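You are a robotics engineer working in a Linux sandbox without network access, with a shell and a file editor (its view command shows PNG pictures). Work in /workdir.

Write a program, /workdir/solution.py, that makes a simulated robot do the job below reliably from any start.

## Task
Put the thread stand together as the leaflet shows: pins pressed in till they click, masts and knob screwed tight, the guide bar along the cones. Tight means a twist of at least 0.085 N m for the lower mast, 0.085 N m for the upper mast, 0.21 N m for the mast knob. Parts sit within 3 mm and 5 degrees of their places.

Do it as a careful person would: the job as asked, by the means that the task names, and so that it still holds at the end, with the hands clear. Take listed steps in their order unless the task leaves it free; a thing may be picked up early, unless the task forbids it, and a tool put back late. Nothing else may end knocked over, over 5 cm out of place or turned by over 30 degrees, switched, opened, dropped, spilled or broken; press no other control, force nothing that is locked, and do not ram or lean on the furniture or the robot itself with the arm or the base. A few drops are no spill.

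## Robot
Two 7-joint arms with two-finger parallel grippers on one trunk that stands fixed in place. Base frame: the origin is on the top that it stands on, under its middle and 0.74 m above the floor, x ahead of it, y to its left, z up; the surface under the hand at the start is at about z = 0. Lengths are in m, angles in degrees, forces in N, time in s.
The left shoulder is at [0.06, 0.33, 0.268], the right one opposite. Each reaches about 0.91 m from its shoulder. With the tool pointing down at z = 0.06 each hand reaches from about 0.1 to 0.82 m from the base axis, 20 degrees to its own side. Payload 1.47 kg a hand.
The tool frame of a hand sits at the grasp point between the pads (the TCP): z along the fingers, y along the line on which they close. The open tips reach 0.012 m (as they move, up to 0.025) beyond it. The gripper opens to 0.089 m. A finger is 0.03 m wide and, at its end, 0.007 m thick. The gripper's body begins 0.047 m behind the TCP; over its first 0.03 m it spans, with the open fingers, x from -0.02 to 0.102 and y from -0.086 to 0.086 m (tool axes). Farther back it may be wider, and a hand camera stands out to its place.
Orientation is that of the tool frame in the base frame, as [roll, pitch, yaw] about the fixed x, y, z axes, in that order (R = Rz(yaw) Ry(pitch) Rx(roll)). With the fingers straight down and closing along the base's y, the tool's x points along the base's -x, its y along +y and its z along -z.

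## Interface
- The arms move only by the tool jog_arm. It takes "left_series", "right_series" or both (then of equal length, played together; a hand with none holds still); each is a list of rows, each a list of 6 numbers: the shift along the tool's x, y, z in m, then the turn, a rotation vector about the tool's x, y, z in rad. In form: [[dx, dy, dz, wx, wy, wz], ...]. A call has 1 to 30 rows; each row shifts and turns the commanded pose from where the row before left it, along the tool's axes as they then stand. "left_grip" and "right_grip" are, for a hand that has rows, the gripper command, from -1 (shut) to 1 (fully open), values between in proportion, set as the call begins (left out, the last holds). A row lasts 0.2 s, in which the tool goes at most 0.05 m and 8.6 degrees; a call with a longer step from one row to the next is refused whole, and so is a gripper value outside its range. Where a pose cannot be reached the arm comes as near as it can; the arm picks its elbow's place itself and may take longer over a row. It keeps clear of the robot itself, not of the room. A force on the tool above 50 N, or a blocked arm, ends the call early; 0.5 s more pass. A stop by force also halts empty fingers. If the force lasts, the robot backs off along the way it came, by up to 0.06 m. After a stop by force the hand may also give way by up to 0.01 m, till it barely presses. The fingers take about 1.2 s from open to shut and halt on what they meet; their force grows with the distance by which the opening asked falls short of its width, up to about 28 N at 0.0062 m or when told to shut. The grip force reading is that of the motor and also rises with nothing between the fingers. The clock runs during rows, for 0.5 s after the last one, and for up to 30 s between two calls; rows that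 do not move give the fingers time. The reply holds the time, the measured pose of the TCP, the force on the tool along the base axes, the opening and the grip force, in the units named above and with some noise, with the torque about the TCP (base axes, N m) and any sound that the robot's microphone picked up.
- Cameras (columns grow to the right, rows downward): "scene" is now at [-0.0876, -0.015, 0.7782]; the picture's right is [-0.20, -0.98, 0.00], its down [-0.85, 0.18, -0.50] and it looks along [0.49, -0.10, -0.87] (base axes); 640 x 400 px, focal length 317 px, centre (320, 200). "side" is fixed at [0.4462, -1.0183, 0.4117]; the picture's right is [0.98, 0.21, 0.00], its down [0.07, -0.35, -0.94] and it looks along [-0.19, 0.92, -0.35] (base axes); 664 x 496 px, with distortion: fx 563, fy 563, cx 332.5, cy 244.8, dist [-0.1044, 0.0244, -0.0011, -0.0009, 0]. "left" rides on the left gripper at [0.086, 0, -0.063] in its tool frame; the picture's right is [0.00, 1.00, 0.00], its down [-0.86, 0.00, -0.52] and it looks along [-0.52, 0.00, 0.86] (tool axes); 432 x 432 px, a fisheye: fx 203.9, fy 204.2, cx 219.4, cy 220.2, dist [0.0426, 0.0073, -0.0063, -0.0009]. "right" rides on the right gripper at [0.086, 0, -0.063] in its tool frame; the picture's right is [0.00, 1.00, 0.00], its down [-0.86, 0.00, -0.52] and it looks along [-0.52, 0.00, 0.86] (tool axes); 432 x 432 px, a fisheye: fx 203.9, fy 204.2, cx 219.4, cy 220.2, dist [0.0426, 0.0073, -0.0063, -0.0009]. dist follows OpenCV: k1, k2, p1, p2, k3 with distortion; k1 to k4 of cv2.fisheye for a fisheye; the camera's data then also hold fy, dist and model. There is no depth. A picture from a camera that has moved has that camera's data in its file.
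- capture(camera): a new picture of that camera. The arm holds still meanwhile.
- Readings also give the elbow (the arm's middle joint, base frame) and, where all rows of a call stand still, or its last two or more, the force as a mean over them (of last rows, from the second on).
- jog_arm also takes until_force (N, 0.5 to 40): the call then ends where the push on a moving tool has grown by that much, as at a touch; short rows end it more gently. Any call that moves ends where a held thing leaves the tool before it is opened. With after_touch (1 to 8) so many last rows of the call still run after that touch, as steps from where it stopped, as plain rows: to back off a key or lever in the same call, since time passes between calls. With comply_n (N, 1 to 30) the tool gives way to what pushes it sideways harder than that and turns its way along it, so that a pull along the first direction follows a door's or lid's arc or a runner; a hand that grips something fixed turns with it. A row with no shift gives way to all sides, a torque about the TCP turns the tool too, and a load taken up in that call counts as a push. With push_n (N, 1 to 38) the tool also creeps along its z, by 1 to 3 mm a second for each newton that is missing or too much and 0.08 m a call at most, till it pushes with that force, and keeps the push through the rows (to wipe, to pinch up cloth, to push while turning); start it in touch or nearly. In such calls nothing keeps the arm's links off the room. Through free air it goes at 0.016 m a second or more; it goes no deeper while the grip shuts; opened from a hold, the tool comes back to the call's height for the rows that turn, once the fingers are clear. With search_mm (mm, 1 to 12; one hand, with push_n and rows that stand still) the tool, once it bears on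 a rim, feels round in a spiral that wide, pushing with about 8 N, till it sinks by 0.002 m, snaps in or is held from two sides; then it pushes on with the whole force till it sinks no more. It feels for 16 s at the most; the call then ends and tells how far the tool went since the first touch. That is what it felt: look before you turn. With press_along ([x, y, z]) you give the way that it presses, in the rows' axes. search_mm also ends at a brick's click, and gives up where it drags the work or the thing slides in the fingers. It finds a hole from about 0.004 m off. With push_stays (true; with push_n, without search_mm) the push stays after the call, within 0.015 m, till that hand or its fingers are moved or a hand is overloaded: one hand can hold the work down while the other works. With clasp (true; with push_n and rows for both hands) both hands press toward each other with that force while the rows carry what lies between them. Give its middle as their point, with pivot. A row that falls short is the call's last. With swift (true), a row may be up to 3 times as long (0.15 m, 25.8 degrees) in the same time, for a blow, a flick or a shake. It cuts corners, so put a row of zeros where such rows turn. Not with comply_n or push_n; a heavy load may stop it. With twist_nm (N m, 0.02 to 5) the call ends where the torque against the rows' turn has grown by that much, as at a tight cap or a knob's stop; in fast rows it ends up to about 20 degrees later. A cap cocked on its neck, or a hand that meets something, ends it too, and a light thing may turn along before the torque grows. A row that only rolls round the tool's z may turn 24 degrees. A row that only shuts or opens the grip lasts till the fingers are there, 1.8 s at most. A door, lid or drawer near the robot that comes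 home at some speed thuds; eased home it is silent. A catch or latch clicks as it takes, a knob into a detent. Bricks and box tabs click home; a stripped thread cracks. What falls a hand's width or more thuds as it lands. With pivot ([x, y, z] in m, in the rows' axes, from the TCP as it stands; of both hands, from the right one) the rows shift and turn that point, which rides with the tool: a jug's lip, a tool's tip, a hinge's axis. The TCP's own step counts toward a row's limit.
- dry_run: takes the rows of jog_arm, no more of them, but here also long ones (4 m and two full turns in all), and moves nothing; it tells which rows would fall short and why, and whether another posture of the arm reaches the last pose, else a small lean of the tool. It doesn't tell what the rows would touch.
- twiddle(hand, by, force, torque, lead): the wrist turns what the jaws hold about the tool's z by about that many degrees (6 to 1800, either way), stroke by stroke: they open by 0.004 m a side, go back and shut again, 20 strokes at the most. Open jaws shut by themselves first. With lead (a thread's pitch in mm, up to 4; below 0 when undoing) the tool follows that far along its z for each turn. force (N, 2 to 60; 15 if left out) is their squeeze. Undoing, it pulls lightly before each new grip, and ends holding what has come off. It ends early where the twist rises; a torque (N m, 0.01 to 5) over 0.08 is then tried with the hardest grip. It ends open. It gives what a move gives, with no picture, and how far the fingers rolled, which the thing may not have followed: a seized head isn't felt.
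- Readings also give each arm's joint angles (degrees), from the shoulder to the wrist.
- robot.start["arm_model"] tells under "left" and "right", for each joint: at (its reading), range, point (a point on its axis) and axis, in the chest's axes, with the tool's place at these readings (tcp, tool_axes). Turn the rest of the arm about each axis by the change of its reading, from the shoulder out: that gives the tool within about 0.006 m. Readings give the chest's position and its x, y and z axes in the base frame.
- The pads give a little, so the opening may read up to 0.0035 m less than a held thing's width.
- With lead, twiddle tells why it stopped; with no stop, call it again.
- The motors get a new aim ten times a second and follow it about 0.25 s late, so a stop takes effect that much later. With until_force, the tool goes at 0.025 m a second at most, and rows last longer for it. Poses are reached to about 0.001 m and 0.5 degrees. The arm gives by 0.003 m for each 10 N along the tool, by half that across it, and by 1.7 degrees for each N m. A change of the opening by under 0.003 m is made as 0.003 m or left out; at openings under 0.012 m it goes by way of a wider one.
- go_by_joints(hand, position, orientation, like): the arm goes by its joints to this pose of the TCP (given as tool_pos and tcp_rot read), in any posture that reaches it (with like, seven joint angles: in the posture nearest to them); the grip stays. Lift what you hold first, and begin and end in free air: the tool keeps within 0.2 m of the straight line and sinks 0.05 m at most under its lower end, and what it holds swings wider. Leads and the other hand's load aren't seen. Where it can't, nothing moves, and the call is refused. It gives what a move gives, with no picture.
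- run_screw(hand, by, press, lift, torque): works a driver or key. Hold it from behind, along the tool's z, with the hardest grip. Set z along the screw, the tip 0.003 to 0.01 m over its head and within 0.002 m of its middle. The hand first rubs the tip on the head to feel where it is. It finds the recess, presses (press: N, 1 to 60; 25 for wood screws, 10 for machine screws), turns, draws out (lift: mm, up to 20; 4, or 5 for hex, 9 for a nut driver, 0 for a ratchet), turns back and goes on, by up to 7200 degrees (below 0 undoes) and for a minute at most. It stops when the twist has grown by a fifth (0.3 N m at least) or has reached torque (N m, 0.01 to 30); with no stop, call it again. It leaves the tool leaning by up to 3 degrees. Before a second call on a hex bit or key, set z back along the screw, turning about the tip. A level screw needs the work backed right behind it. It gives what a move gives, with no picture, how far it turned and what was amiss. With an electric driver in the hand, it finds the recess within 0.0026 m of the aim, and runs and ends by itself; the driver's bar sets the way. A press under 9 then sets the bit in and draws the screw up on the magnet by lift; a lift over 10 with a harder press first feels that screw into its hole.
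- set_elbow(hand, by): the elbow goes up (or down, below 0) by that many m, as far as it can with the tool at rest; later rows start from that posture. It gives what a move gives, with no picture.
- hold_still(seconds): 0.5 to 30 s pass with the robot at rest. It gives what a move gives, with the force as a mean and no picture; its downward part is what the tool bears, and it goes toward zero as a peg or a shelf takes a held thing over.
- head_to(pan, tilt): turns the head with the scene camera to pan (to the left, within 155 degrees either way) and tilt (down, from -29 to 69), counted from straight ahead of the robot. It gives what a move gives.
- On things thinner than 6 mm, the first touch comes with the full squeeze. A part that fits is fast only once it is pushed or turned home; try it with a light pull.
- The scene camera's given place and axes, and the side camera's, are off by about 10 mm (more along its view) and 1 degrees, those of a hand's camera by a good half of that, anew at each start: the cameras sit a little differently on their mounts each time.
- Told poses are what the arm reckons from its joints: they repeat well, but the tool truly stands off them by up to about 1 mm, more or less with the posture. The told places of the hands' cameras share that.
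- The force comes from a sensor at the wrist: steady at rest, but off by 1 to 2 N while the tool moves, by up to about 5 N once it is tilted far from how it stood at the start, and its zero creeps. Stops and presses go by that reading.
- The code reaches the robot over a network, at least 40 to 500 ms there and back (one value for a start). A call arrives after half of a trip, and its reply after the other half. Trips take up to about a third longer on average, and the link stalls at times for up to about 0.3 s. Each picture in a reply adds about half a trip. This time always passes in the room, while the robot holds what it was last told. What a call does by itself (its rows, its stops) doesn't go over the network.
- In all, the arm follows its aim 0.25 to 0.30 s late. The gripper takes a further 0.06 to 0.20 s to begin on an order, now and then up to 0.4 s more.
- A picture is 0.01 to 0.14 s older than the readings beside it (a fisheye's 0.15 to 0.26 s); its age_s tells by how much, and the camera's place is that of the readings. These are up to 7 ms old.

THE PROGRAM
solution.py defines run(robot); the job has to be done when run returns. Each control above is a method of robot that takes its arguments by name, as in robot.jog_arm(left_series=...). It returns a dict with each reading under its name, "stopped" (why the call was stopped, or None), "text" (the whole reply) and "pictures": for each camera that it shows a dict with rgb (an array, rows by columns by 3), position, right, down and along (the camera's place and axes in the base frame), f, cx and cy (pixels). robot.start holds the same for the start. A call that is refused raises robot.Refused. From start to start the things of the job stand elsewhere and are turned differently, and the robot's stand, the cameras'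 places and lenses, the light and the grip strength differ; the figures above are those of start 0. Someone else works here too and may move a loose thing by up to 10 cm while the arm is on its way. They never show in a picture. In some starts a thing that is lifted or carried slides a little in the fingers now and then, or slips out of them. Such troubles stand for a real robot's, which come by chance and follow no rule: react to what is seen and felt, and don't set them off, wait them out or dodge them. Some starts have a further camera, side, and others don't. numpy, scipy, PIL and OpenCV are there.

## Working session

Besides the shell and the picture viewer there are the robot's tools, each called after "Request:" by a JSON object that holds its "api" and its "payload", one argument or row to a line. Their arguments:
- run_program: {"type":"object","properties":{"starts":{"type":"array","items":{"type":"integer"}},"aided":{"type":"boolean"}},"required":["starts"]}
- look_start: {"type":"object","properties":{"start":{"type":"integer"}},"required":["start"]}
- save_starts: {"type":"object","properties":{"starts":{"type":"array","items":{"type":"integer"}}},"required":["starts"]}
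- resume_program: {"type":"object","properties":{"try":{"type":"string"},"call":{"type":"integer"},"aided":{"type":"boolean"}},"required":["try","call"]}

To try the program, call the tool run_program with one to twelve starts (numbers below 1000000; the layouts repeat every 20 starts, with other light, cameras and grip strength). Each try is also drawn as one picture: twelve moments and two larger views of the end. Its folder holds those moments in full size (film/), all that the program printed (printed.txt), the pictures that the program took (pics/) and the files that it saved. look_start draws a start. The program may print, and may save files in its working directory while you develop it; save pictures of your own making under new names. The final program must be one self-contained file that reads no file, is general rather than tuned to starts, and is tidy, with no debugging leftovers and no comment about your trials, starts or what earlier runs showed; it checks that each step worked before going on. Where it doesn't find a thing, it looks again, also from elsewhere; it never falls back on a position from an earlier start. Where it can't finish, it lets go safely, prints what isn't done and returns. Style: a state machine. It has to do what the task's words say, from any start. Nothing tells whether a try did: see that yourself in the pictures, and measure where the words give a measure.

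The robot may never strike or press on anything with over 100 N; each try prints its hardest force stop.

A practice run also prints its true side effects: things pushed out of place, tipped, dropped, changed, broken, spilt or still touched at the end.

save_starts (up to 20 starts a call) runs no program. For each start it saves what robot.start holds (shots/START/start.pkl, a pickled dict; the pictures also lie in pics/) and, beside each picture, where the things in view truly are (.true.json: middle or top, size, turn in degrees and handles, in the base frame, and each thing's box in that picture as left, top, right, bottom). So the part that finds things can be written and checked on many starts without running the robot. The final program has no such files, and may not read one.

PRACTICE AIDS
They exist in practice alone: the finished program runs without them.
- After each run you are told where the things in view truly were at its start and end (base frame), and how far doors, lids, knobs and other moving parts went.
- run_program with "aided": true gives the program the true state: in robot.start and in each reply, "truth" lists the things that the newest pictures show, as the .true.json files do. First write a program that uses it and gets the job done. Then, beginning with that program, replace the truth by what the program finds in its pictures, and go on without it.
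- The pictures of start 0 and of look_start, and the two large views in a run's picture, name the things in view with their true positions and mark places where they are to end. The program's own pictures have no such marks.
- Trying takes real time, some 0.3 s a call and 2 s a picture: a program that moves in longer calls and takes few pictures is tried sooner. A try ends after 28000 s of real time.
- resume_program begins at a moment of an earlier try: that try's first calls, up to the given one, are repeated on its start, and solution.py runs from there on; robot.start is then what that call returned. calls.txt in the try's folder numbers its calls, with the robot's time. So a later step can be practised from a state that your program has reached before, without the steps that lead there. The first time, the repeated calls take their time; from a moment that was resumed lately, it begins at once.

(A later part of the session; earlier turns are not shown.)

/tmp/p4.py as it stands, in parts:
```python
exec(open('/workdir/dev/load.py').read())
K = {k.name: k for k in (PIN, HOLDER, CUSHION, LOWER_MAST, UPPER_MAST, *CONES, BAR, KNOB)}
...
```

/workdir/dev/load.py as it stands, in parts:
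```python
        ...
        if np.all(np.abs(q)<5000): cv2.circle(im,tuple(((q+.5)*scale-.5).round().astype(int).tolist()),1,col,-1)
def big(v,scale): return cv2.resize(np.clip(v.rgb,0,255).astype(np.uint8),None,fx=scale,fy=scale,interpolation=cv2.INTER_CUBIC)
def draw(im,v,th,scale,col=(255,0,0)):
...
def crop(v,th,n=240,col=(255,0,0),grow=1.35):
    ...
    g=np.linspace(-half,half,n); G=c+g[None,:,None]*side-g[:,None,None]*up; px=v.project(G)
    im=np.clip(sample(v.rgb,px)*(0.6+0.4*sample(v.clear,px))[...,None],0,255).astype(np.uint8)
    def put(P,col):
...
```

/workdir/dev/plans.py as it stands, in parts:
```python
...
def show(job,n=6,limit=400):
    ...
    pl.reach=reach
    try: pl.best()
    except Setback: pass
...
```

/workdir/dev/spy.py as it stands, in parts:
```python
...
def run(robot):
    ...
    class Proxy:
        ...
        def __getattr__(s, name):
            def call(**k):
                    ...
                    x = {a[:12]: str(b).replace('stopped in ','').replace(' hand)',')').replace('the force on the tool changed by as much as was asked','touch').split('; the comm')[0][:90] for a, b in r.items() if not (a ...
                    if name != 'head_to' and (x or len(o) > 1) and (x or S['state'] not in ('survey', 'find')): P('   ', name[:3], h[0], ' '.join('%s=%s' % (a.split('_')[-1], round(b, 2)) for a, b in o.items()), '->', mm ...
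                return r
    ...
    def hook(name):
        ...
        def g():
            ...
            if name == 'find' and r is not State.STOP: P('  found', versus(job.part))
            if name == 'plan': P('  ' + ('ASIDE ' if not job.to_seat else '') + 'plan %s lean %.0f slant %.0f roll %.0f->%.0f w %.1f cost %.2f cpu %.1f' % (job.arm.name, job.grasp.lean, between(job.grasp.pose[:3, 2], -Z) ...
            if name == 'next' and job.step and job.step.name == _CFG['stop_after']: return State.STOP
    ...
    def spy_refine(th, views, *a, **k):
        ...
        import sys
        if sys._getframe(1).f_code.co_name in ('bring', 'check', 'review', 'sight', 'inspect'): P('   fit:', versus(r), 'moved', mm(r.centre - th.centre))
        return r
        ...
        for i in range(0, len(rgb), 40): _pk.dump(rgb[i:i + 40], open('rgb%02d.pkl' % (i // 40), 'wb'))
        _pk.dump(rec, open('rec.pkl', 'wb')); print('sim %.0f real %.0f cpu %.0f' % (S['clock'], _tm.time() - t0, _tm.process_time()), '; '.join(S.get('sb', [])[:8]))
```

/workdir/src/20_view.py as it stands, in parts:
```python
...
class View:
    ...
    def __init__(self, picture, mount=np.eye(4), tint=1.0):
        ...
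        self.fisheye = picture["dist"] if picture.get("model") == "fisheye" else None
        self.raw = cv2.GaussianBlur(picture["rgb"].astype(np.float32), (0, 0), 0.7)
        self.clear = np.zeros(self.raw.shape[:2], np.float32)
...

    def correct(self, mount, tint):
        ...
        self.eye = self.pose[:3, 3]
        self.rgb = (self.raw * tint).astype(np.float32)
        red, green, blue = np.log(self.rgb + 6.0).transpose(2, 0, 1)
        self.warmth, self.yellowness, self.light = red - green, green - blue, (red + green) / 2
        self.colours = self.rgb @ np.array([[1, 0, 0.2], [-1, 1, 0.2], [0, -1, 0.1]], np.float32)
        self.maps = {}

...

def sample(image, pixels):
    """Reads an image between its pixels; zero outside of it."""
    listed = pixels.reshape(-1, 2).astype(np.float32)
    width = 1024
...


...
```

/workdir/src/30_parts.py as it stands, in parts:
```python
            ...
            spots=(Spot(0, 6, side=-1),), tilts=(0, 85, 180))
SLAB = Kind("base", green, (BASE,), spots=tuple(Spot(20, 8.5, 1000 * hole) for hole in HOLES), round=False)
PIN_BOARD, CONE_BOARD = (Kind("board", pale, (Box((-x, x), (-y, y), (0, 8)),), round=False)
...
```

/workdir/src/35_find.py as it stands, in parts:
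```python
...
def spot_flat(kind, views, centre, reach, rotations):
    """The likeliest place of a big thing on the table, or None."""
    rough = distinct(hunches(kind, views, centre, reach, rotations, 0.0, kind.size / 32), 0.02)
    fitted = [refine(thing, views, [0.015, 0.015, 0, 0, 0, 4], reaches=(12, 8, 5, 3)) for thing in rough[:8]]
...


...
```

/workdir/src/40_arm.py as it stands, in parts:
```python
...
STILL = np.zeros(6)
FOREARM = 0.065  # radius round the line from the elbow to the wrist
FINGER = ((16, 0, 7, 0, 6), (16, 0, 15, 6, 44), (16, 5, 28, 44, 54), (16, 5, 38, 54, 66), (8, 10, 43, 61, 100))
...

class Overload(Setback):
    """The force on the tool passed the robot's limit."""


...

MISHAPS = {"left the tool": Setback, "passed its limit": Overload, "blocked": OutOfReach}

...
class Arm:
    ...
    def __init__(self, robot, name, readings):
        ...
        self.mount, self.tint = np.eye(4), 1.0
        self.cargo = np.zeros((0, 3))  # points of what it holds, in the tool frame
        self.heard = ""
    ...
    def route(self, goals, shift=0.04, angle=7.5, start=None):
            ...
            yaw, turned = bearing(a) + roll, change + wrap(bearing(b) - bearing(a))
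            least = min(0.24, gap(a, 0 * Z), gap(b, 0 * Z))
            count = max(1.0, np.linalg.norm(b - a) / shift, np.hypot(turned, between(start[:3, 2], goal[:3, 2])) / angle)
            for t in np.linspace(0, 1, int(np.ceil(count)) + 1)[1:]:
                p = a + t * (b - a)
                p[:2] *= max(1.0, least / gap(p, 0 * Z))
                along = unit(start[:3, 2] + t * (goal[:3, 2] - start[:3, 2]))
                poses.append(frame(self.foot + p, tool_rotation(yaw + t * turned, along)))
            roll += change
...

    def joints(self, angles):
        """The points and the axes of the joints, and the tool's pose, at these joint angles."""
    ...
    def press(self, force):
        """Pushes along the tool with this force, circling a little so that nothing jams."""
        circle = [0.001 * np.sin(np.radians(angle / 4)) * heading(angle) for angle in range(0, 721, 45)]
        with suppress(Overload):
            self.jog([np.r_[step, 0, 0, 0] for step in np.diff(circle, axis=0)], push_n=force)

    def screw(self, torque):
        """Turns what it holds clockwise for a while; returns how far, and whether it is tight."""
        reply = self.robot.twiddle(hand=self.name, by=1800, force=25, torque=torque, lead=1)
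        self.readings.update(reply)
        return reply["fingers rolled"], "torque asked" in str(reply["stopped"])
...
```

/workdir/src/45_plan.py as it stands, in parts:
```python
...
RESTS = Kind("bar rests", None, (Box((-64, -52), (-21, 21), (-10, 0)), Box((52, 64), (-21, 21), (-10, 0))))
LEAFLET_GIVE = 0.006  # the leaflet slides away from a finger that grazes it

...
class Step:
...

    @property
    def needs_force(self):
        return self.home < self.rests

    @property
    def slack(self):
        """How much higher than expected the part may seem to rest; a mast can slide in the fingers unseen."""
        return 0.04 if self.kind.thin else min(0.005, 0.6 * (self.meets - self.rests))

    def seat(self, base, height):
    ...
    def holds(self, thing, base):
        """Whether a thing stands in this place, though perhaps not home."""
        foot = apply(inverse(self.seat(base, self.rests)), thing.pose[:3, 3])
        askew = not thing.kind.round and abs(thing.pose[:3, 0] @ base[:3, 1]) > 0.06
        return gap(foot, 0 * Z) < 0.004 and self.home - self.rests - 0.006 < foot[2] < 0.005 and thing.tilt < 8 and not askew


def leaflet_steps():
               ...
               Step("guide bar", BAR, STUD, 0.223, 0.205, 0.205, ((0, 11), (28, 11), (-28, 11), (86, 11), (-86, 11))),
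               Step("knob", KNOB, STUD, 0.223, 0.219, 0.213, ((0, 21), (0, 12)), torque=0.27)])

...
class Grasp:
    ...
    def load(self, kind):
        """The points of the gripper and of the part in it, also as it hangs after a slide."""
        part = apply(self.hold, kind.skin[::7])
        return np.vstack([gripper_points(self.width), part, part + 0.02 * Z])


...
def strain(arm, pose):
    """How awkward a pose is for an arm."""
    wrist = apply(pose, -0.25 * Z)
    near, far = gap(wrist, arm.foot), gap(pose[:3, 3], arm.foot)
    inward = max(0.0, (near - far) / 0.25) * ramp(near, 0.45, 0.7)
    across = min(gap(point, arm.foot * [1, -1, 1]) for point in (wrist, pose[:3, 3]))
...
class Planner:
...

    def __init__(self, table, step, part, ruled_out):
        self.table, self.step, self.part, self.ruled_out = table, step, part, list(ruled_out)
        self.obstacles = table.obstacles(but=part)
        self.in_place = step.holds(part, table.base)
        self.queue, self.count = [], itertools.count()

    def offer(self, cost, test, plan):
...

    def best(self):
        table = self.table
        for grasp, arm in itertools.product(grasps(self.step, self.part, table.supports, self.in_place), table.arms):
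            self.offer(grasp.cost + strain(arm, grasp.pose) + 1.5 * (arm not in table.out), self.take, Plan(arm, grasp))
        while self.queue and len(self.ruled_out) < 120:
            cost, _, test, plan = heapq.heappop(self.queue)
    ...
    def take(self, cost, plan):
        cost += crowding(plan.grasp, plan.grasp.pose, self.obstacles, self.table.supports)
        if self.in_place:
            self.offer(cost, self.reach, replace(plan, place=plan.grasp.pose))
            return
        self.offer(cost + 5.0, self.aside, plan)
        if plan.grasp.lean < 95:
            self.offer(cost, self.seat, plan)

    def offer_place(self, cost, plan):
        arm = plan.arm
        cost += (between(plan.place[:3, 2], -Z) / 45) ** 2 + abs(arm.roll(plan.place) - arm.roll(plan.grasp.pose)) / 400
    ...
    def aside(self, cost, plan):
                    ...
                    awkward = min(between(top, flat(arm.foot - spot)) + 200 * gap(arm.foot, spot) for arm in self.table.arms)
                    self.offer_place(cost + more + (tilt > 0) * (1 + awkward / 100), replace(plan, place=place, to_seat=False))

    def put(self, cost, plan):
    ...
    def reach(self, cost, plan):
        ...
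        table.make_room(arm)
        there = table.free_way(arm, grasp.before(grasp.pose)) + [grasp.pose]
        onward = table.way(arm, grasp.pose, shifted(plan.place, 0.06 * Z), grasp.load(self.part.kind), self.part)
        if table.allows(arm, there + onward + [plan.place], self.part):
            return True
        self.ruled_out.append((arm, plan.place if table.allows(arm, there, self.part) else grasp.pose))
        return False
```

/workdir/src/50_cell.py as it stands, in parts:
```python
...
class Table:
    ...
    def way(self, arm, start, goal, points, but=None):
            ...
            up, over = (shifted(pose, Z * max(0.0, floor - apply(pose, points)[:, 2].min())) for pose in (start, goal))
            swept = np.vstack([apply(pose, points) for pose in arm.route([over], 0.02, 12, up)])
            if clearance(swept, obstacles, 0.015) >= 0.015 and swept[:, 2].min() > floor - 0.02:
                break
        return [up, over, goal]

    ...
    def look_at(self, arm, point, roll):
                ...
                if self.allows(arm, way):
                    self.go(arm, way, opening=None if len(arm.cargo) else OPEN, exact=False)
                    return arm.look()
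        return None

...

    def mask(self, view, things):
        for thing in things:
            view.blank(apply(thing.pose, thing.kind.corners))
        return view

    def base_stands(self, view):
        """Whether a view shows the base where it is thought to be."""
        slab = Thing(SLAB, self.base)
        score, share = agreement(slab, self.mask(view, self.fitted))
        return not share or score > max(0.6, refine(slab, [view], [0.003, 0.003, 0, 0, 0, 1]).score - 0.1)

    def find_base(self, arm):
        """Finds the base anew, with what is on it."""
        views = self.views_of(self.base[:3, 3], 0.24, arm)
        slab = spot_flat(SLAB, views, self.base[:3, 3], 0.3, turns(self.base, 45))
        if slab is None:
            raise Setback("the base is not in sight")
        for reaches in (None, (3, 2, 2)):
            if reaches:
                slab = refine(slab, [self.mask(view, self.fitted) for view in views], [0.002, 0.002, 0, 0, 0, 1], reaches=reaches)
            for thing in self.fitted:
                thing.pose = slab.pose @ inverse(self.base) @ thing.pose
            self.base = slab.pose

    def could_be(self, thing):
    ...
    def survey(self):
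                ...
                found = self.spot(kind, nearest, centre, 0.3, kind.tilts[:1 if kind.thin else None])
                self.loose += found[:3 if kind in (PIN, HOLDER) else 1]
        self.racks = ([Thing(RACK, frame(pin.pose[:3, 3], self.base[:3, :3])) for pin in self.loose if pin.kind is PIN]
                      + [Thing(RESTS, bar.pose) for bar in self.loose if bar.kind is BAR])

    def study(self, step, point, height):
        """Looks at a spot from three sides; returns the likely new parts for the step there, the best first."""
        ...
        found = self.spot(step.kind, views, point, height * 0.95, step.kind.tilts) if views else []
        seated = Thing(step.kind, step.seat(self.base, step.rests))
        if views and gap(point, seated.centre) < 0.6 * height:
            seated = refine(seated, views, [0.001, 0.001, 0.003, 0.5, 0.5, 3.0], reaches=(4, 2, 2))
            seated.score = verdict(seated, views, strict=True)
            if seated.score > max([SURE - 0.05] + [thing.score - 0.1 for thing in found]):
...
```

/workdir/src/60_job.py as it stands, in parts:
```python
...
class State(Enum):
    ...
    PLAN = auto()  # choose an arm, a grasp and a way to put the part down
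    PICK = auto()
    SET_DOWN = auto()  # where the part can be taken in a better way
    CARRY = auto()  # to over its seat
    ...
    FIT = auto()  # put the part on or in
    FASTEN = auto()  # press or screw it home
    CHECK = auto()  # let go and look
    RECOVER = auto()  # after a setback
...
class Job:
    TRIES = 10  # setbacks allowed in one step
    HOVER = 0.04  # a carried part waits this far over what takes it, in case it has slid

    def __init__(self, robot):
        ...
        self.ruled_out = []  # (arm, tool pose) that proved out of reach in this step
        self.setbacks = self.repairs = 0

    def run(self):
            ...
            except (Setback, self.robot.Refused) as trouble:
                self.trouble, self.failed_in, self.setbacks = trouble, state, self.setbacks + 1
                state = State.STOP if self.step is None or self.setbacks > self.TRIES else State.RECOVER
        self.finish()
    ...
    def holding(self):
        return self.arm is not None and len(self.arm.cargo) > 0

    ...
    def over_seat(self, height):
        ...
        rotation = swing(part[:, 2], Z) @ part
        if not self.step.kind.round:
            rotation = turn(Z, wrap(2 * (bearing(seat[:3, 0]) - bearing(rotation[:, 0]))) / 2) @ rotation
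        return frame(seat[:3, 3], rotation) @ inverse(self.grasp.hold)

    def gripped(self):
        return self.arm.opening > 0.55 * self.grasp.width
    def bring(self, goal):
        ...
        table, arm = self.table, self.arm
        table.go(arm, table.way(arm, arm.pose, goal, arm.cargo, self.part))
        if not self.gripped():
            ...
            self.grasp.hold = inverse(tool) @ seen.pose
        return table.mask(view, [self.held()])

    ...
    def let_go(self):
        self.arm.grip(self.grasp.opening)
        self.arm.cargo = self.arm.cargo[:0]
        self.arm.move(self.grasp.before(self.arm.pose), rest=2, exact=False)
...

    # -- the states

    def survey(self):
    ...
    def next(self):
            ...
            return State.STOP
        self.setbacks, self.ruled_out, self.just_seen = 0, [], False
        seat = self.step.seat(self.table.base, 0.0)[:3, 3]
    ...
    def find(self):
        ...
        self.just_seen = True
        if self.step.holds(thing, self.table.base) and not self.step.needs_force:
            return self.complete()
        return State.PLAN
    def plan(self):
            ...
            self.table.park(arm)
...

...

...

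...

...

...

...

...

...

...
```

```bash
cd /workdir && cp -r src bak/src_ctx6a && cat > /tmp/ed1.py <<'EOF'
exec(open('dev/sub.py').read())
# base: top face only
sub('src/30_parts.py','SLAB = Kind("base", green, (BASE,), spots=tuple(Spot(20, 8.5, 1000 * hole) for hole in HOLES), round=False)',
 'SLAB = Kind("base", green, (Box((-125, 125), (-75, 75), (19.8, 20)),),\n            spots=tuple(Spot(20, 8.5, 1000 * hole) for hole in HOLES), round=False)')
sub('src/35_find.py','rough = distinct(hunches(kind, views, centre, reach, rotations, 0.0, kind.size / 32), 0.02)',
 'rough = distinct(hunches(kind, views, centre, reach, rotations, kind.corners[:, 2].min(), kind.size / 32), 0.02)')
# arm
f='src/40_arm.py'
sub(f,'FOREARM = 0.065','WRIST = -0.28 * Z  # in the tool frame\nGIVE = np.array([0.00015, 0.00015, 0.0003])  # how far the hanging tool yields to a newton\nFOREARM = 0.065')
sub(f,'''class Overload(Setback):''','''class Dropped(Setback):
    """The held part left the fingers."""


class Overload(Setback):''')
sub(f,'"left the tool": Setback','"left the tool": Dropped')
sub(f,'''            least = min(0.24, gap(a, 0 * Z), gap(b, 0 * Z))
''','''            room, wrist_room = (min(0.24, *(gap(apply(pose, point), self.foot) for pose in (start, goal)))
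                                for point in (0 * Z, WRIST))
''')
sub(f,'''                p = a + t * (b - a)
                p[:2] *= max(1.0, least / gap(p, 0 * Z))
                along = unit(start[:3, 2] + t * (goal[:3, 2] - start[:3, 2]))
''','''                p, along = a + t * (b - a), unit(start[:3, 2] + t * (goal[:3, 2] - start[:3, 2]))
                ahead, aside, _ = turn(Z, -bearing(p)) @ along * WRIST[2]
                least = max(room, np.sqrt(max(0.0, wrist_room ** 2 - aside ** 2)) - ahead)
                p[:2] *= max(1.0, least / gap(p, 0 * Z))
''')
sub(f,'''    def joints(self, angles):''','''    def way_out(self, pose, other):
        """Poses that lead from one beside or behind the foot to its front, past the head post."""
        angle, outward = bearing(pose[:3, 3] - self.foot), flat(pose[:3, 3] - self.foot)
        gate = 60 * np.sign(angle)
        if abs(angle) < 90 or bearing(other[:3, 3] - self.foot) / gate > 1:
            return []
        drawn_in = shifted(pose, unit(outward) * min(0.0, 0.23 - np.linalg.norm(outward)))
        return [drawn_in, frame(self.foot, turn(Z, gate - angle)) @ shifted(drawn_in, -self.foot)]

    def joints(self, angles):''')
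sub(f,'''        """Pushes along the tool with this force, circling a little so that nothing jams."""
        circle = [0.001 * np.sin(np.radians(angle / 4)) * heading(angle) for angle in range(0, 721, 45)]
        with suppress(Overload):
            self.jog([np.r_[step, 0, 0, 0] for step in np.diff(circle, axis=0)], push_n=force)
''','''        """Shifts the aim slowly, so that the tool comes to push down with this force and not sideways."""
        shift = (np.array(self.reading("force")) - force * Z) * GIVE
        with suppress(Overload):
            self.jog([np.r_[shift @ self.pose[:3, :3] / 4, 0, 0, 0]] * 4)
''')
sub(f,'''    def screw(self, torque):
        """Turns what it holds clockwise for a while; returns how far, and whether it is tight."""
        reply = self.robot.twiddle(hand=self.name, by=1800, force=25, torque=torque, lead=1)
''','''    def screw(self, angle, torque):
        """Turns what is between the fingers clockwise; returns how far, and whether it is tight."""
        reply = self.robot.twiddle(hand=self.name, by=angle, force=25, torque=torque, lead=1 if angle > 0 else -1)
''')
# plan
f='src/45_plan.py'
sub(f,'''        """Whether a thing stands in this place, though perhaps not home."""
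        foot = apply(inverse(self.seat(base, self.rests)), thing.pose[:3, 3])
        askew = not thing.kind.round and abs(thing.pose[:3, 0] @ base[:3, 1]) > 0.06
        return gap(foot, 0 * Z) < 0.004 and self.home - self.rests - 0.006 < foot[2] < 0.005 and thing.tilt < 8 and not askew
''','''        """Whether a thing stands in this place, though perhaps not home or askew."""
        foot = apply(inverse(self.seat(base, self.rests)), thing.pose[:3, 3])
        return gap(foot, 0 * Z) < 0.004 and self.home - self.rests - 0.006 < foot[2] < 0.005 and thing.tilt < 8


def skew(thing, base):
    """The least turn that would set a long thing along the base."""
    return 0.0 if thing.kind.round else wrap(2 * (bearing(base[:3, 0]) - bearing(thing.pose[:3, 0]))) / 2
''')
sub(f,'((0, 21), (0, 12)), torque=0.27','((0, 24), (0, 12)), torque=0.27')
sub(f,'wrist = apply(pose, -0.25 * Z)','wrist = apply(pose, WRIST)')
sub(f,'inward = max(0.0, (near - far) / 0.25)','inward = max(0.0, (far - near) / WRIST[2])')
sub(f,'''    def __init__(self, table, step, part, ruled_out):
''','''    def __init__(self, table, step, part, ruled_out, times_set_down):
''')
sub(f,'''        self.queue, self.count = [], itertools.count()
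''','''        self.detour = 5.0 + 3.0 * times_set_down if times_set_down < 6 else np.inf  # the cost of one more
        self.queue, self.count = [], itertools.count()
''')
sub(f,'''    def best(self):
        table = self.table
        for grasp, arm in itertools.product(grasps(self.step, self.part, table.supports, self.in_place), table.arms):
            self.offer(grasp.cost + strain(arm, grasp.pose) + 1.5 * (arm not in table.out), self.take, Plan(arm, grasp))
        while''','''    def from_table(self):
        table = self.table
        for grasp, arm in itertools.product(grasps(self.step, self.part, table.supports, self.in_place), table.arms):
            self.offer(grasp.cost + strain(arm, grasp.pose) + 1.5 * (arm not in table.out), self.take, Plan(arm, grasp))
        return self.best()

    def from_hand(self, arm, grasp):
        self.offer_ends(0.0, Plan(arm, grasp))
        self.offer(30.0, self.reach, Plan(arm, grasp, grasp.pose, to_seat=False))
        return self.best()

    def best(self):
        while''')
sub(f,'''        if self.in_place:
            self.offer(cost, self.reach, replace(plan, place=plan.grasp.pose))
            return
        self.offer(cost + 5.0, self.aside, plan)
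''','''        if self.in_place:
            trued = self.part.pose @ frame(rotation=turn(Z, skew(self.part, self.table.base)))
            self.offer(cost, self.reach, replace(plan, place=trued @ inverse(plan.grasp.hold)))
        else:
            self.offer_ends(cost, plan)

    def offer_ends(self, cost, plan):
        self.offer(cost + self.detour, self.aside, plan)
''')
sub(f,'''                    self.offer_place(cost + more + (tilt > 0) * (1 + awkward / 100), replace(plan, place=place, to_seat=False))
''','''                    later = (tilt > 0) * (self.detour - 1 + awkward / 100)
                    self.offer_place(cost + more + later, replace(plan, place=place, to_seat=False))
''')
sub(f,'''        there = table.free_way(arm, grasp.before(grasp.pose)) + [grasp.pose]
        onward = table.way(arm, grasp.pose, shifted(plan.place, 0.06 * Z), grasp.load(self.part.kind), self.part)
        if table.allows(arm, there + onward + [plan.place], self.part):
            return True
        self.ruled_out.append((arm, plan.place if table.allows(arm, there, self.part) else grasp.pose))
''','''        there = [arm.pose] if arm.laden else table.free_way(arm, grasp.before(grasp.pose)) + [grasp.pose]
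        over = shifted(plan.place, (HOVER + plan.to_seat * (self.step.meets - self.step.rests)) * Z)
        onward = [] if self.in_place else table.way(arm, there[-1], over, grasp.load(self.part.kind), self.part)
        if table.allows(arm, there + onward + [plan.place], self.part):
            return True
        self.ruled_out.append((arm, plan.place if arm.laden or table.allows(arm, there, self.part) else grasp.pose))
''')
sub(f,'LEAFLET_GIVE =','HOVER = 0.04  # a carried part waits this far over what takes it, in case it has slid\nLEAFLET_GIVE =')
sub('src/40_arm.py','''    @property
    def bulk(self):
        """The points that ride on the tool."""
        return self.cargo if len(self.cargo) else gripper_points(OPEN)
''','''    @property
    def laden(self):
        return self.cargo is not None

    @property
    def bulk(self):
        """The points that ride on the tool."""
        return np.vstack([gripper_points(self.opening), self.cargo]) if self.laden else gripper_points(OPEN)
''')
sub('src/40_arm.py','self.cargo = np.zeros((0, 3))  #','self.cargo = None  #')
sub(f,'''        """The points of the gripper and of the part in it, also as it hangs after a slide."""
        part = apply(self.hold, kind.skin[::7])
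        return np.vstack([gripper_points(self.width), part, part + 0.02 * Z])
''','''        """The points of the held part in the tool frame, also as it hangs after a slide."""
        part = apply(self.hold, kind.skin[::7])
        return np.vstack([part, part + 0.02 * Z])
''')
sub(f,'''        onward = [] if self.in_place else table.way(arm, there[-1], over, grasp.load(self.part.kind), self.part)
''','''        bulk = np.vstack([gripper_points(grasp.width), grasp.load(self.part.kind)])
        onward = [] if self.in_place else table.way(arm, there[-1], over, bulk, self.part)
''')
f='src/50_cell.py'
sub(f,'''            swept = np.vstack([apply(pose, points) for pose in arm.route([over], 0.02, 12, up)])
''','''            across = arm.way_out(up, over) + arm.way_out(over, up)[::-1] + [over]
            swept = np.vstack([apply(pose, points) for pose in arm.route(across, 0.02, 12, up)])
''')
sub(f,'return [up, over, goal]','return [up, *across, goal]')
sub(f,'''                    self.go(arm, way, opening=None if len(arm.cargo) else OPEN, exact=False)
                    return arm.look()
''','''                    self.go(arm, way, opening=None if arm.laden else OPEN, exact=False)
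                    view = arm.look()
                    if arm.laden:
                        view.blank(apply(arm.pose, arm.cargo))
                    return view
''')
sub(f,'''    def base_stands(self, view):
        """Whether a view shows the base where it is thought to be."""
        slab = Thing(SLAB, self.base)
        score, share = agreement(slab, self.mask(view, self.fitted))
        return not share or score > max(0.6, refine(slab, [view], [0.003, 0.003, 0, 0, 0, 1]).score - 0.1)

    def find_base(self, arm):
        """Finds the base anew, with what is on it."""
        views = self.views_of(self.base[:3, 3], 0.24, arm)
        slab = spot_flat(SLAB, views, self.base[:3, 3], 0.3, turns(self.base, 45))
        if slab is None:
            raise Setback("the base is not in sight")
        for reaches in (None, (3, 2, 2)):
            if reaches:
                slab = refine(slab, [self.mask(view, self.fitted) for view in views], [0.002, 0.002, 0, 0, 0, 1], reaches=reaches)
            for thing in self.fitted:
                thing.pose = slab.pose @ inverse(self.base) @ thing.pose
            self.base = slab.pose
''','''    def base_stands(self, views):
        """Whether the views show the base where it is thought to be, or too little of it to tell."""
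        slab, views = Thing(SLAB, self.base), [view.without(self.fitted) for view in views]
        if sum(agreement(slab, view)[1] for view in views) < 0.25:
            return True
        return verdict(slab, views) > max(0.6, refine(slab, views, [0.003, 0.003, 0, 0, 0, 1]).score - 0.1)

    def move_base(self, pose):
        for thing in self.fitted:
            thing.pose = pose @ inverse(self.base) @ thing.pose
        self.base = pose

    def find_base(self, arm):
        """Finds the base anew, with what is on it, if it has moved."""
        views = self.views_of(self.base[:3, 3], 0.24, arm)
        if self.base_stands(views):
            return
        slab = spot_flat(SLAB, views, self.base[:3, 3], 0.3, turns(self.base, 45))
        if slab is None:
            raise Setback("the base is not in sight")
        self.move_base(slab.pose)
        views = [view.without(self.fitted) for view in views]
        self.move_base(refine(slab, views, [0.002, 0.002, 0, 0, 0, 1], reaches=(3, 2, 2)).pose)
''')
sub(f,'''    def mask(self, view, things):
        for thing in things:
            view.blank(apply(thing.pose, thing.kind.corners))
        return view

''','')
sub('src/20_view.py','''

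def sample(image, pixels):''','''
    def without(self, things):
        """The same view, with what these things cover marked as hidden."""
        view = copy(self)
        view.clear = self.clear.copy()
        for thing in things:
            view.blank(apply(thing.pose, thing.kind.corners))
        return view


def sample(image, pixels):''')
sub(f,'''    def study(self, step, point, height):''','''    def on_seat(self, step, views, height):
        """The step's part as the views show it on its seat, with its foot at about this height."""
        guesses = [Thing(step.kind, step.seat(self.base, height) @ frame(rotation=turn(Z, yaw)))
                   for yaw in ([0] if step.kind.round else range(0, 180, 3))]
        best = max(guesses, key=lambda thing: verdict(thing, views))
        return refine(best, views, [0.001, 0.001, 0.0025, 1, 1, 3 * (not step.kind.round)], reaches=(4, 2, 2))

    def study(self, step, point, height):''')
sub(f,'''        seated = Thing(step.kind, step.seat(self.base, step.rests))
        if views and gap(point, seated.centre) < 0.6 * height:
            seated = refine(seated, views, [0.001, 0.001, 0.003, 0.5, 0.5, 3.0], reaches=(4, 2, 2))
''','''        if views and gap(point, apply(self.base, step.place)) < 0.6 * height:
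            seated = self.on_seat(step, views, step.rests)
''')
EOF
python3 /tmp/ed1.py; cat src/00_head.py; sed -n 24,80p src/25_base.py; cat dev/sub.py dev/build.sh
```

```text
"""Puts the thread stand together in the order of its leaflet.

The hand cameras are first calibrated on the stand's base.  A state machine
then takes each part through FIND, PICK, (RIGHT,) FIT and CHECK.  Parts are
located by fitting their outlines to the pictures; every move is checked
against what is known to stand on the table.  Lengths are in metres and
angles in degrees; a pose is a 4 x 4 matrix in the robot's base frame.
"""
import heapq
import itertools
from contextlib import suppress
from dataclasses import dataclass, replace
from enum import Enum, auto
from functools import cache, cached_property

import cv2
import numpy as np
from scipy.ndimage import distance_transform_edt
from scipy.optimize import least_squares
from scipy.spatial.transform import Rotation
    for contour in cv2.findContours(green, cv2.RETR_EXTERNAL, cv2.CHAIN_APPROX_SIMPLE)[0]:
        centre, size, angle = cv2.minAreaRect(contour)
        filled = cv2.contourArea(contour) > 0.8 * size[0] * size[1]
        if filled and np.allclose(np.sort(size) * cell, (0.15, 0.25), atol=0.025):
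            x, y = grid[0, 0, :2] + cell * np.array(centre)
            return level_pose(x, y, (angle + 90.0 * (size[0] < size[1])) % 180.0)
    return None


def trace_sides(view, base, reach):
    points, tangents = rim(BASE.corners, apply(inverse(base), view.eye), 0.03)
    upper = points[:, 2] > BASE_TOP - 1e-4
    return trace(view, view.rgb[..., 1] - view.rgb[..., 0], base, points[upper], tangents[upper], reach, 8.0)


def trace_holes(view, base, reach):
    rims = [rim(BORE.corners + hole, apply(inverse(base), view.eye), 0.008) for hole in HOLES]
    return trace(view, -view.light, base, *map(np.vstack, zip(*rims)), reach, 0.1)


def calibrate(views, base):
    """Fits the base's pose and a hand camera's mount to views of the base; also gives the share that fits."""
    spread = [0.03, 0.03, 0.1] + [0.01] * 3 + [0.02] * 3 + [1.0]
    guess, start = np.zeros(10), base

    def poses(v):
        return start @ twisted([v[0], v[1], 0, 0, 0, v[2]]), twisted(v[3:9])

    for reach, holes in ((40, False), (20, False), (10, False), (5, False), (3, True), (2, True)):
        if holes and reach == 3:
            half_turn = frame(rotation=turn(Z, 180))
            sharp = [sum(trace_holes(v, pose, 2).weight.sum() for v in views) for pose in (base, base @ half_turn)]
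            start = base = base @ half_turn if sharp[1] > sharp[0] else base
            guess[:3] = 0.0
        sides = [trace_sides(view, base, reach) for view in views]
        bores = [trace_holes(view, base, reach) for view in views if holes]

        def misfit(v):
            pose, mount = poses(v)
            return np.concatenate([t.misfit(pose, t.view.told @ mount, v[9]) for t in sides]
                                  + [t.misfit(pose, t.view.told @ mount) for t in bores]) * min(1.0, 3.0 / reach)

        guess = solve(misfit, guess, spread)
        base, mount = poses(guess)
        for view in views:
            view.correct(mount, 1.0)
    errors = misfit(guess)
    return base, mount, float(np.mean(np.abs(errors[errors != 0]) < 1.0))


def colour_cast(views, base):
    """The channel gains that give the base its proper green."""
    face = apply(base, Box((-100, 100), (-50, 50), (20, 20)).skin(0.01))
    colours = np.vstack([sample(view.raw, view.project(face[view.shows(face)])) for view in views]) + 1.0
    return BASE_COLOUR / np.median(colours / colours[:, 1:2], axis=0)
def sub(f,a,b,n=1):
    f='/workdir/'+f; s=open(f).read(); assert s.count(a)>=1,(f,a); open(f,'w').write(s.replace(a,b) if n==0 else s.replace(a,b,n))
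#!/bin/bash
cd /workdir
python3 - "$@" <<'P'
import glob,sys
fs=sorted(glob.glob('src/*.py'))+sys.argv[1:]
open('solution.py','w').write('\n\n\n'.join(open(f).read().strip('\n') for f in fs)+'\n')
P
python3 -m py_compile solution.py && wc -l solution.py
```

```bash
cd /workdir && cat > /tmp/ed2.py <<'EOF'
exec(open('dev/sub.py').read())
sub('src/00_head.py','from dataclasses','from copy import copy\nfrom dataclasses')
f='src/20_view.py'
sub(f,'self.raw = cv2.GaussianBlur(picture["rgb"].astype(np.float32), (0, 0), 0.7)','self.raw = picture["rgb"]')
sub(f,'''        self.rgb = (self.raw * tint).astype(np.float32)
        red, green, blue = np.log(self.rgb + 6.0).transpose(2, 0, 1)''','''        rgb = cv2.GaussianBlur((self.raw * tint).astype(np.float32), (0, 0), 0.7)
        red, green, blue = np.log(rgb + 6.0).transpose(2, 0, 1)''')
sub(f,'self.colours = self.rgb @','self.colours = rgb @')
f='src/25_base.py'
sub(f,'view.rgb[..., 1] - view.rgb[..., 0]','-view.colours[..., 0]')
sub('dev/load.py','def big(v,scale): return cv2.resize(np.clip(v.rgb,0,255)','def big(v,scale): return cv2.resize(np.clip(v.raw,0,255)')
sub('dev/load.py','sample(v.rgb,px)','sample(v.raw,px)')
sub('src/50_cell.py','''                self.loose += found[:3 if kind in (PIN, HOLDER) else 1]
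''','''                self.loose += found[:3 if kind in (PIN, HOLDER) else 1]
                for view in nearest:
                    view.maps.clear()
''')
f='src/60_job.py'
sub(f,'''    PICK = auto()
''','''    REPLAN = auto()  # choose another way for the part in the hand
    PICK = auto()  # take hold of the part
''')
sub(f,'''    FASTEN = auto()  # press or screw it home
''','''    FASTEN = auto()  # press, screw or turn it home
    EASE = auto()  # undo the knob a little, so that the guide bar can be set right
''')
sub(f,'''    HOVER = 0.04  # a carried part waits this far over what takes it, in case it has slid
''','''    MOST_SKEW = 3.0  # of the guide bar
''')
sub(f,'self.HOVER','HOVER',0)
sub(f,'self.setbacks = self.repairs = 0','self.setbacks = self.set_downs = self.repairs = 0')
sub(f,'''                self.trouble, self.failed_in, self.setbacks = trouble, state, self.setbacks + 1
''','''                self.trouble, self.setbacks = trouble, self.setbacks + 1
                self.failed_in = self.failed_in if state is State.RECOVER else state
''')
sub(f,'and len(self.arm.cargo) > 0','and self.arm.laden')
sub(f,'''        if not self.step.kind.round:
            rotation = turn(Z, wrap(2 * (bearing(seat[:3, 0]) - bearing(rotation[:, 0]))) / 2) @ rotation
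''','''        rotation = turn(Z, skew(Thing(self.step.kind, frame(rotation=rotation)), self.table.base)) @ rotation
''')
sub(f,'''    def gripped(self):''','''    def askew(self, thing):
        return abs(skew(thing, self.table.base)) > self.MOST_SKEW

    def gripped(self):''')
sub(f,'table.way(arm, arm.pose, goal, arm.cargo, self.part)','table.way(arm, arm.pose, goal, arm.bulk, self.part)')
sub(f,'return table.mask(view, [self.held()])','return view.without([self.held()])')
sub(f,'self.arm.cargo = self.arm.cargo[:0]','self.arm.cargo = None')
sub(f,'''    # -- the states
''','''    def reopen(self, step):
        self.table.fitted.remove(step.part)
        self.table.suspected.append(step.part)
        step.part = None

    # -- the states
''')
sub(f,'self.setbacks, self.ruled_out, self.just_seen = 0, [], False','self.setbacks, self.set_downs, self.ruled_out, self.just_seen = 0, 0, [], False')
sub(f,'and not self.step.needs_force:\n            return self.complete()','and not self.step.needs_force and not self.askew(thing):\n            return self.complete()')
sub(f,'''        plan = Planner(self.table, self.step, self.part, self.ruled_out).best()
        self.arm, self.grasp, self.place, self.to_seat = plan.arm, plan.grasp, plan.place, plan.to_seat
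        return State.PICK
''','''        plan = Planner(self.table, self.step, self.part, self.ruled_out, self.set_downs).from_table()
        self.arm, self.grasp, self.place, self.to_seat = plan.arm, plan.grasp, plan.place, plan.to_seat
        return State.PICK

    def replan(self):
        arm = self.arm
        if self.failed_in is State.REPLAN:
            arm.move(shifted(arm.pose, (0.45 - arm.pose[2, 3]) * Z), exact=False)
            arm.straighten(arm.facing(arm.foot + 0.35 * X + 0.45 * Z, 0))
            self.ruled_out = []
        plan = Planner(self.table, self.step, self.part, self.ruled_out, self.set_downs).from_hand(arm, self.grasp)
        self.place, self.to_seat = plan.place, plan.to_seat
        return State.CARRY if self.to_seat else State.SET_DOWN
''')
sub(f,'''        self.note_part(self.held())
''','''        self.note_part(self.held())
        self.set_downs += 1
''')
sub(f,'base_stands(view)','base_stands([view])')
sub(f,'arm.cargo, self.base_located = grasp.load(self.step.kind), False','arm.cargo, arm.heard, self.base_located = grasp.load(self.step.kind), "", False')
s=open(f).read(); a=s.index('    def press_home'); b=s.index('    def finish')
s=s[:a]+'''    def press_home(self):
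        """Presses ever harder till the click.  Failing that, fingers that rest on the collar tell the depth."""
        arm = self.arm
        for force in np.minimum(np.arange(12, 80, 4), 40):
            if "snap" not in arm.heard:
                arm.press(force)
        tips = arm.pose[2, 3] - tip_reach(arm.opening)
        arm.press(0)
        if not self.gripped() or "snap" not in arm.heard and abs(tips - self.step.home - PIN_COLLAR) > 0.002:
            raise Setback("the pin did not click")

    def screw_home(self):
        arm, step = self.arm, self.step
        lowest = arm.pose[2, 3] - max(0.0, min(self.foot_height(), step.rests) - step.home - 0.002)
        arm.cargo, self.last_seen = None, apply(self.table.base, step.place)
        for _ in range(5):
            rolled, tight = arm.screw(1800, step.torque)
            step.rolled += rolled
            if tight and step.rolled > 0.6 * 360 * (step.rests - step.home) / PITCH:
                return
            arm.move(shifted(arm.pose, max(0.0, lowest - arm.pose[2, 3]) * Z))  # the fingers work their way down
        raise Setback("the thread does not tighten")

    def turn_home(self):
        pivot, start = self.step.seat(self.table.base, 0.0), self.arm.pose
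        angles = np.linspace(0, skew(self.held(), self.table.base), 20)
        self.arm.move(*(pivot @ frame(rotation=turn(Z, angle)) @ inverse(pivot) @ start for angle in angles))

    def fasten(self):
        if any(map(self.askew, self.table.fitted)) and self.step.kind is KNOB:
            return State.EASE
        if self.step.torque:
            self.screw_home()
        elif self.step.needs_force:
            self.press_home()
        else:
            self.turn_home()
        return State.CHECK

    def ease(self):
        self.step.rolled -= abs(self.arm.screw(-240, 1.0)[0])
        self.let_go()
        self.reopen(next(step for step in self.steps if step.kind is BAR))
        return State.NEXT

    def check(self):
        table, step = self.table, self.step
        self.let_go()
        self.last_seen = apply(table.base, step.place)
        if step.kind is not PIN:
            seen = table.on_seat(step, [self.arm.look()])
            if seen.score < THERE or not step.holds(seen, table.base) or self.askew(seen):
                raise Setback("the part is not in its place")
        return self.complete()

    def recover(self):
        arm, barred = self.arm, isinstance(self.trouble, (OutOfReach, Overload))
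        if barred and self.failed_in in (State.PICK, State.SET_DOWN, State.CARRY):
            self.ruled_out.append((arm, self.place if self.holding else self.grasp.pose))
        in_hand = self.holding and self.gripped() and not isinstance(self.trouble, Dropped)
        if in_hand and self.failed_in not in (State.PICK, State.FIT, State.FASTEN):
            return State.REPLAN
        if in_hand and self.lift():
            if self.to_seat and self.setbacks % 3:
                return State.CARRY if self.base_located else State.LOCATE
            self.place, self.to_seat = self.grasp.pose, False
            return State.SET_DOWN
        if self.holding:
            self.forget_part()
            self.part, self.last_seen = None, arm.pose[:3, 3]
        if self.holding or self.failed_in in (State.PICK, State.FASTEN):
            self.let_go()
        self.table.suspected = [Thing(self.step.kind, self.step.seat(self.table.base, self.step.meets))]
        if self.failed_in in (State.FASTEN, State.CHECK):
            self.table.find_base(arm)
        return State.FIND

    def review(self):
        """Takes up again the steps whose parts are no longer in place; for the guide bar, the knob's first."""
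        table, self.reviewed = self.table, True
        views, amiss = table.views_of(table.base[:3, 3], 0.3), []
        for step, following in zip(self.steps, self.steps[1:]):
            if step.part and step.kind in (CUSHION, *CONES, BAR) and views:
                seen = table.on_seat(step, views)
                if step.kind is BAR and seen.score > THERE and self.askew(seen):
                    step.part.pose = seen.pose
                    amiss.append(following)
                elif step.kind is not BAR and seen.score < THERE - 0.05:
                    amiss.append(step)
        for step in amiss:
            self.reopen(step)
        self.repairs += len(amiss)
        if self.repairs > 4:
            self.trouble = "parts keep leaving their places"
            return State.STOP
        return State.NEXT

'''+s[b:]
open(f,'w').write(s)
EOF
python3 /tmp/ed2.py && dev/build.sh dev/spy.py && sed -i 's/pl.best()/pl.from_table()/; s/^ARGS=()/ARGS=(0,)/' dev/plans.py && python3 dev/plans.py 023_start0 760 2 && python3 dev/plans.py 023_start8 537 3; python3 /tmp/p4.py | cut -c1-700
```

```text
2042 solution.py
part yellow cone [ 0.43 -0.51  0.02] top bearing -16 tilt 95 base [ 0.25 -0.08] 84
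seat    5.7 ok 1 right lean  62 slant 33->62 roll   10->  39 strain 1.4->1.2 crowd 0.0->0.1 at [ 0.22 -0.08]
seat    6.0 ok 1 right lean  62 slant 33->62 roll   10-> -38 strain 1.4->1.4 crowd 0.0->0.0 at [ 0.21 -0.08]
up     11.5 ok 1 right lean  62 slant 33->62 roll   11-> -73 strain 1.2->0.0 crowd 0.0->0.0 at [ 0.3 -0.4]
up     11.9 ok 1 right lean  62 slant 33->62 roll   10-> -74 strain 1.4->0.0 crowd 0.0->0.0 at [ 0.3 -0.4]
lying  12.3 ok 1 right lean  90 slant  5-> 5 roll   11->  40 strain 0.0->0.0 crowd 0.0->0.0 at [0.12 0.  ]
lying  12.4 ok 1 right lean  90 slant  5-> 5 roll   11->  38 strain 0.0->0.0 crowd 0.0->0.0 at [0.11 0.02]
part holder [-0.08  0.09  0.02] top bearing 117 tilt 0 base [ 0.28 -0.15] 123
seat    1.4 ok 1 right lean  20 slant 20->20 roll   41->  56 strain 0.4->0.0 crowd 0.0->0.0 at [ 0.3  -0.23]
seat    1.4 ok 1 right lean  20 slant 20->20 roll   41->  12 strain 0.4->0.0 crowd 0.0->0.0 at [ 0.3  -0.24]
seat    1.4 ok 1 right lean  20 slant 20->20 roll   41->  71 strain 0.4->0.0 crowd 0.0->0.0 at [ 0.3  -0.23]
up      7.1 ok 1 right lean  20 slant 20->20 roll   41->  42 strain 0.4->0.0 crowd 0.0->0.0 at [ 0.31 -0.56]
up      7.1 ok 1 right lean  20 slant 20->20 roll   41->  12 strain 0.4->0.0 crowd 0.0->0.0 at [ 0.31 -0.56]
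up      7.2 ok 1 right lean  20 slant 20->20 roll   41->  72 strain 0.4->0.0 crowd 0.0->0.0 at [ 0.31 -0.56]
2 ft pin 1.12/1.12 s0.7 d0.7 w0.72 | le pin 0.96/1.05 s0.8 d0.4 w0.54 | ht pin 1.10/1.11 s0.6 d1.0 w0.55 | holder 0.98/0.99 s0.8 d0.9 w0.80 | holder 0.98/0.98 s0.7 d0.1 w0.73 | holder 1.00/1.00 s0.4 d1.1 w0.84 | ushion 0.99/0.96 s0.6 d1.1 w0.82 | ushion 0.97/0.96 s0.6 d0.8 w0.82 | r mast 0.98/0.99 s0.6 d1.4 w0.81 | r mast 0.98/0.99 s0.6 d1.1 w0.78 | d cone 0.93/0.95 s0.5 d2.6 w0.73 | d cone 0.94/0.96 s0.5 d2.5 w0.71 | w cone 0.96/0.97 s0.5 d0.6 w0.66 | e cone 0.00/0.00 s0.0 d1.8 w0.00 | r mast 0.97/0.97 s0.6 d1.2 w0.81 | r mast 0.98/0.98 s0.6 d0.9 w0.80 | de bar 0.88/0.91 s0.1 d0.7 w0.73 | knob 0.97/0.97 s0.5 d0.7 w0.89
7 ft pin 1.10/1.11 s0.7 d0.6 w0.67 | le pin 1.11/1.11 s0.8 d0.5 w0.60 | ht pin 1.06/1.07 s0.8 d0.6 w0.52 | holder 0.96/1.00 s0.9 d1.2 w0.67 | holder 0.96/0.98 s0.8 d0.5 w0.72 | holder 0.99/1.00 s0.5 d1.1 w0.74 | ushion 0.97/0.96 s0.6 d1.3 w0.78 | ushion 0.96/0.96 s0.6 d1.1 w0.78 | r mast 0.99/0.99 s0.6 d0.5 w0.72 | r mast 0.99/0.99 s0.6 d0.7 w0.74 | d cone 0.93/0.93 s0.5 d1.0 w0.68 | d cone 0.93/0.93 s0.5 d1.0 w0.68 | w cone 0.97/0.99 s0.5 d0.7 w0.73 | e cone 0.88/0.88 s0.4 d1.7 w0.76 | r mast 0.98/0.99 s0.5 d0.4 w0.80 | de bar 0.87/0.98 s0.1 d0.8 w0.87 | knob 0.97/0.98 s0.5 d0.4 w0.88
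15 ft pin 1.09/1.12 s0.6 d1.2 w0.74 | le pin 1.12/1.12 s0.8 d0.9 w0.54 | ht pin 1.12/1.12 s0.5 d0.5 w0.64 | holder 0.97/0.99 s0.8 d1.5 w0.74 | holder 0.97/0.99 s0.8 d1.1 w0.68 | holder 0.92/1.00 s0.7 d2.2 w0.67 | ushion 0.96/0.99 s0.7 d2.0 w0.66 | ushion 0.98/0.98 s0.7 d2.0 w0.64 | r mast 0.99/1.00 s0.6 d1.2 w0.70 | d cone 0.90/0.96 s0.5 d2.2 w0.78 | d cone 0.91/0.96 s0.5 d2.1 w0.77 | w cone 0.73/0.00 s0.1 d1.4 w0.28 | e cone 0.84/0.93 s0.6 d2.0 w0.87 | e cone 0.85/0.94 s0.6 d1.8 w0.87 | r mast 0.96/0.98 s0.6 d1.4 w0.90 | r mast 0.98/0.98 s0.6 d1.1 w0.85 | de bar 0.88/0.88 s0.3 d1.4 w0.82 | knob 0.84/0.85 s0.2 d0.9 w0.81
4 ft pin 1.12/1.12 s0.6 d0.0 w0.72 | le pin 1.08/1.08 s0.8 d0.3 w0.63 | ht pin 1.11/1.11 s0.7 d0.4 w0.56 | holder 1.00/1.00 s0.8 d0.1 w0.75 | holder 1.00/1.00 s0.8 d0.1 w0.73 | holder 1.00/1.00 s0.7 d0.4 w0.71 | ushion 0.97/0.95 s0.7 d1.1 w0.69 | ushion 1.00/1.00 s0.5 d0.8 w0.85 | r mast 1.00/1.00 s0.6 d0.1 w0.68 | d cone 0.00/0.00 s0.0 d0.0 w0.00 | w cone 0.97/0.99 s0.5 d0.4 w0.72 | e cone 0.92/0.93 s0.7 d0.5 w0.78 | r mast 0.97/0.97 s0.5 d0.4 w0.70 | de bar 0.97/0.96 s0.1 d0.2 w0.71 | knob 0.95/0.00 s0.1 d1.0 w0.67
```

```bash
cd /workdir && cat > /tmp/ed3.py <<'EOF'
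exec(open('dev/sub.py').read())
f='src/50_cell.py'
sub(f,'''    def on_seat(self, step, views, height):
        """The step's part as the views show it on its seat, with its foot at about this height."""''','''    def on_seat(self, step, views):
        """The step's part as the views show it on its seat."""''')
sub(f,'''                   for yaw in ([0] if step.kind.round else range(0, 180, 3))]''','''                   for height in {step.home, step.rests} for yaw in ([0] if step.kind.round else range(0, 180, 3))]''')
sub(f,'self.on_seat(step, views, step.rests)','self.on_seat(step, views)')
sub('dev/spy.py',"'sight', 'inspect')","'sight', 'on_seat')")
sub('dev/spy.py',"if name == 'plan': P(","if name in ('plan', 'replan'): P(")
sub('dev/spy.py',"'moved', mm(r.centre - th.centre))","'moved', mm(r.centre - th.centre), 'skew %.1f' % skew(r, job.table.base) if r.kind is BAR else '')")
sub('dev/spy.py',"and (x or len(o) > 1) and","and (x or len(o) > 1 or S['state'] == 'fasten') and")
sub('dev/spy.py',"print('sim %.0f real %.0f cpu %.0f' % (S['clock'], _tm.time() - t0, _tm.process_time())","print('sim %.0f real %.0f cpu %.0f rss %.0f' % (S['clock'], _tm.time() - t0, _tm.process_time(), __import__('resource').getrusage(0).ru_maxrss / 1e3)")
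EOF
python3 /tmp/ed3.py; cat > dev/cfg_bar.py <<'EOF'
def _turn_bar(job, P):
    if job.step and job.step.kind is BAR and job.step.part and not _CFG.get('turned'):
        _CFG['turned'] = 1; a = job.arm; ang = (40, -25, 8, -75)[int(abs(job.table.base[0, 3]) * 1000) % 4]; P('EXPERIMENT turn bar', ang)
        a.feel(job.over_seat(job.step.home), 6); a.grip(0); piv = job.step.seat(job.table.base, 0); st = a.pose
        if abs(a.roll(st) + ang) > 140: ang = -ang
        a.move(*(piv @ frame(rotation=turn(Z, x)) @ inverse(piv) @ st for x in np.linspace(0, ang, 20))); job.let_go()
_CFG.update(limit=2400, before={'next': _turn_bar})
EOF
cat > dev/cfg.py <<'EOF'
_CFG.update(limit=700, stop_after='left holder')
EOF
dev/build.sh dev/spy.py
```

```text
2042 solution.py
```

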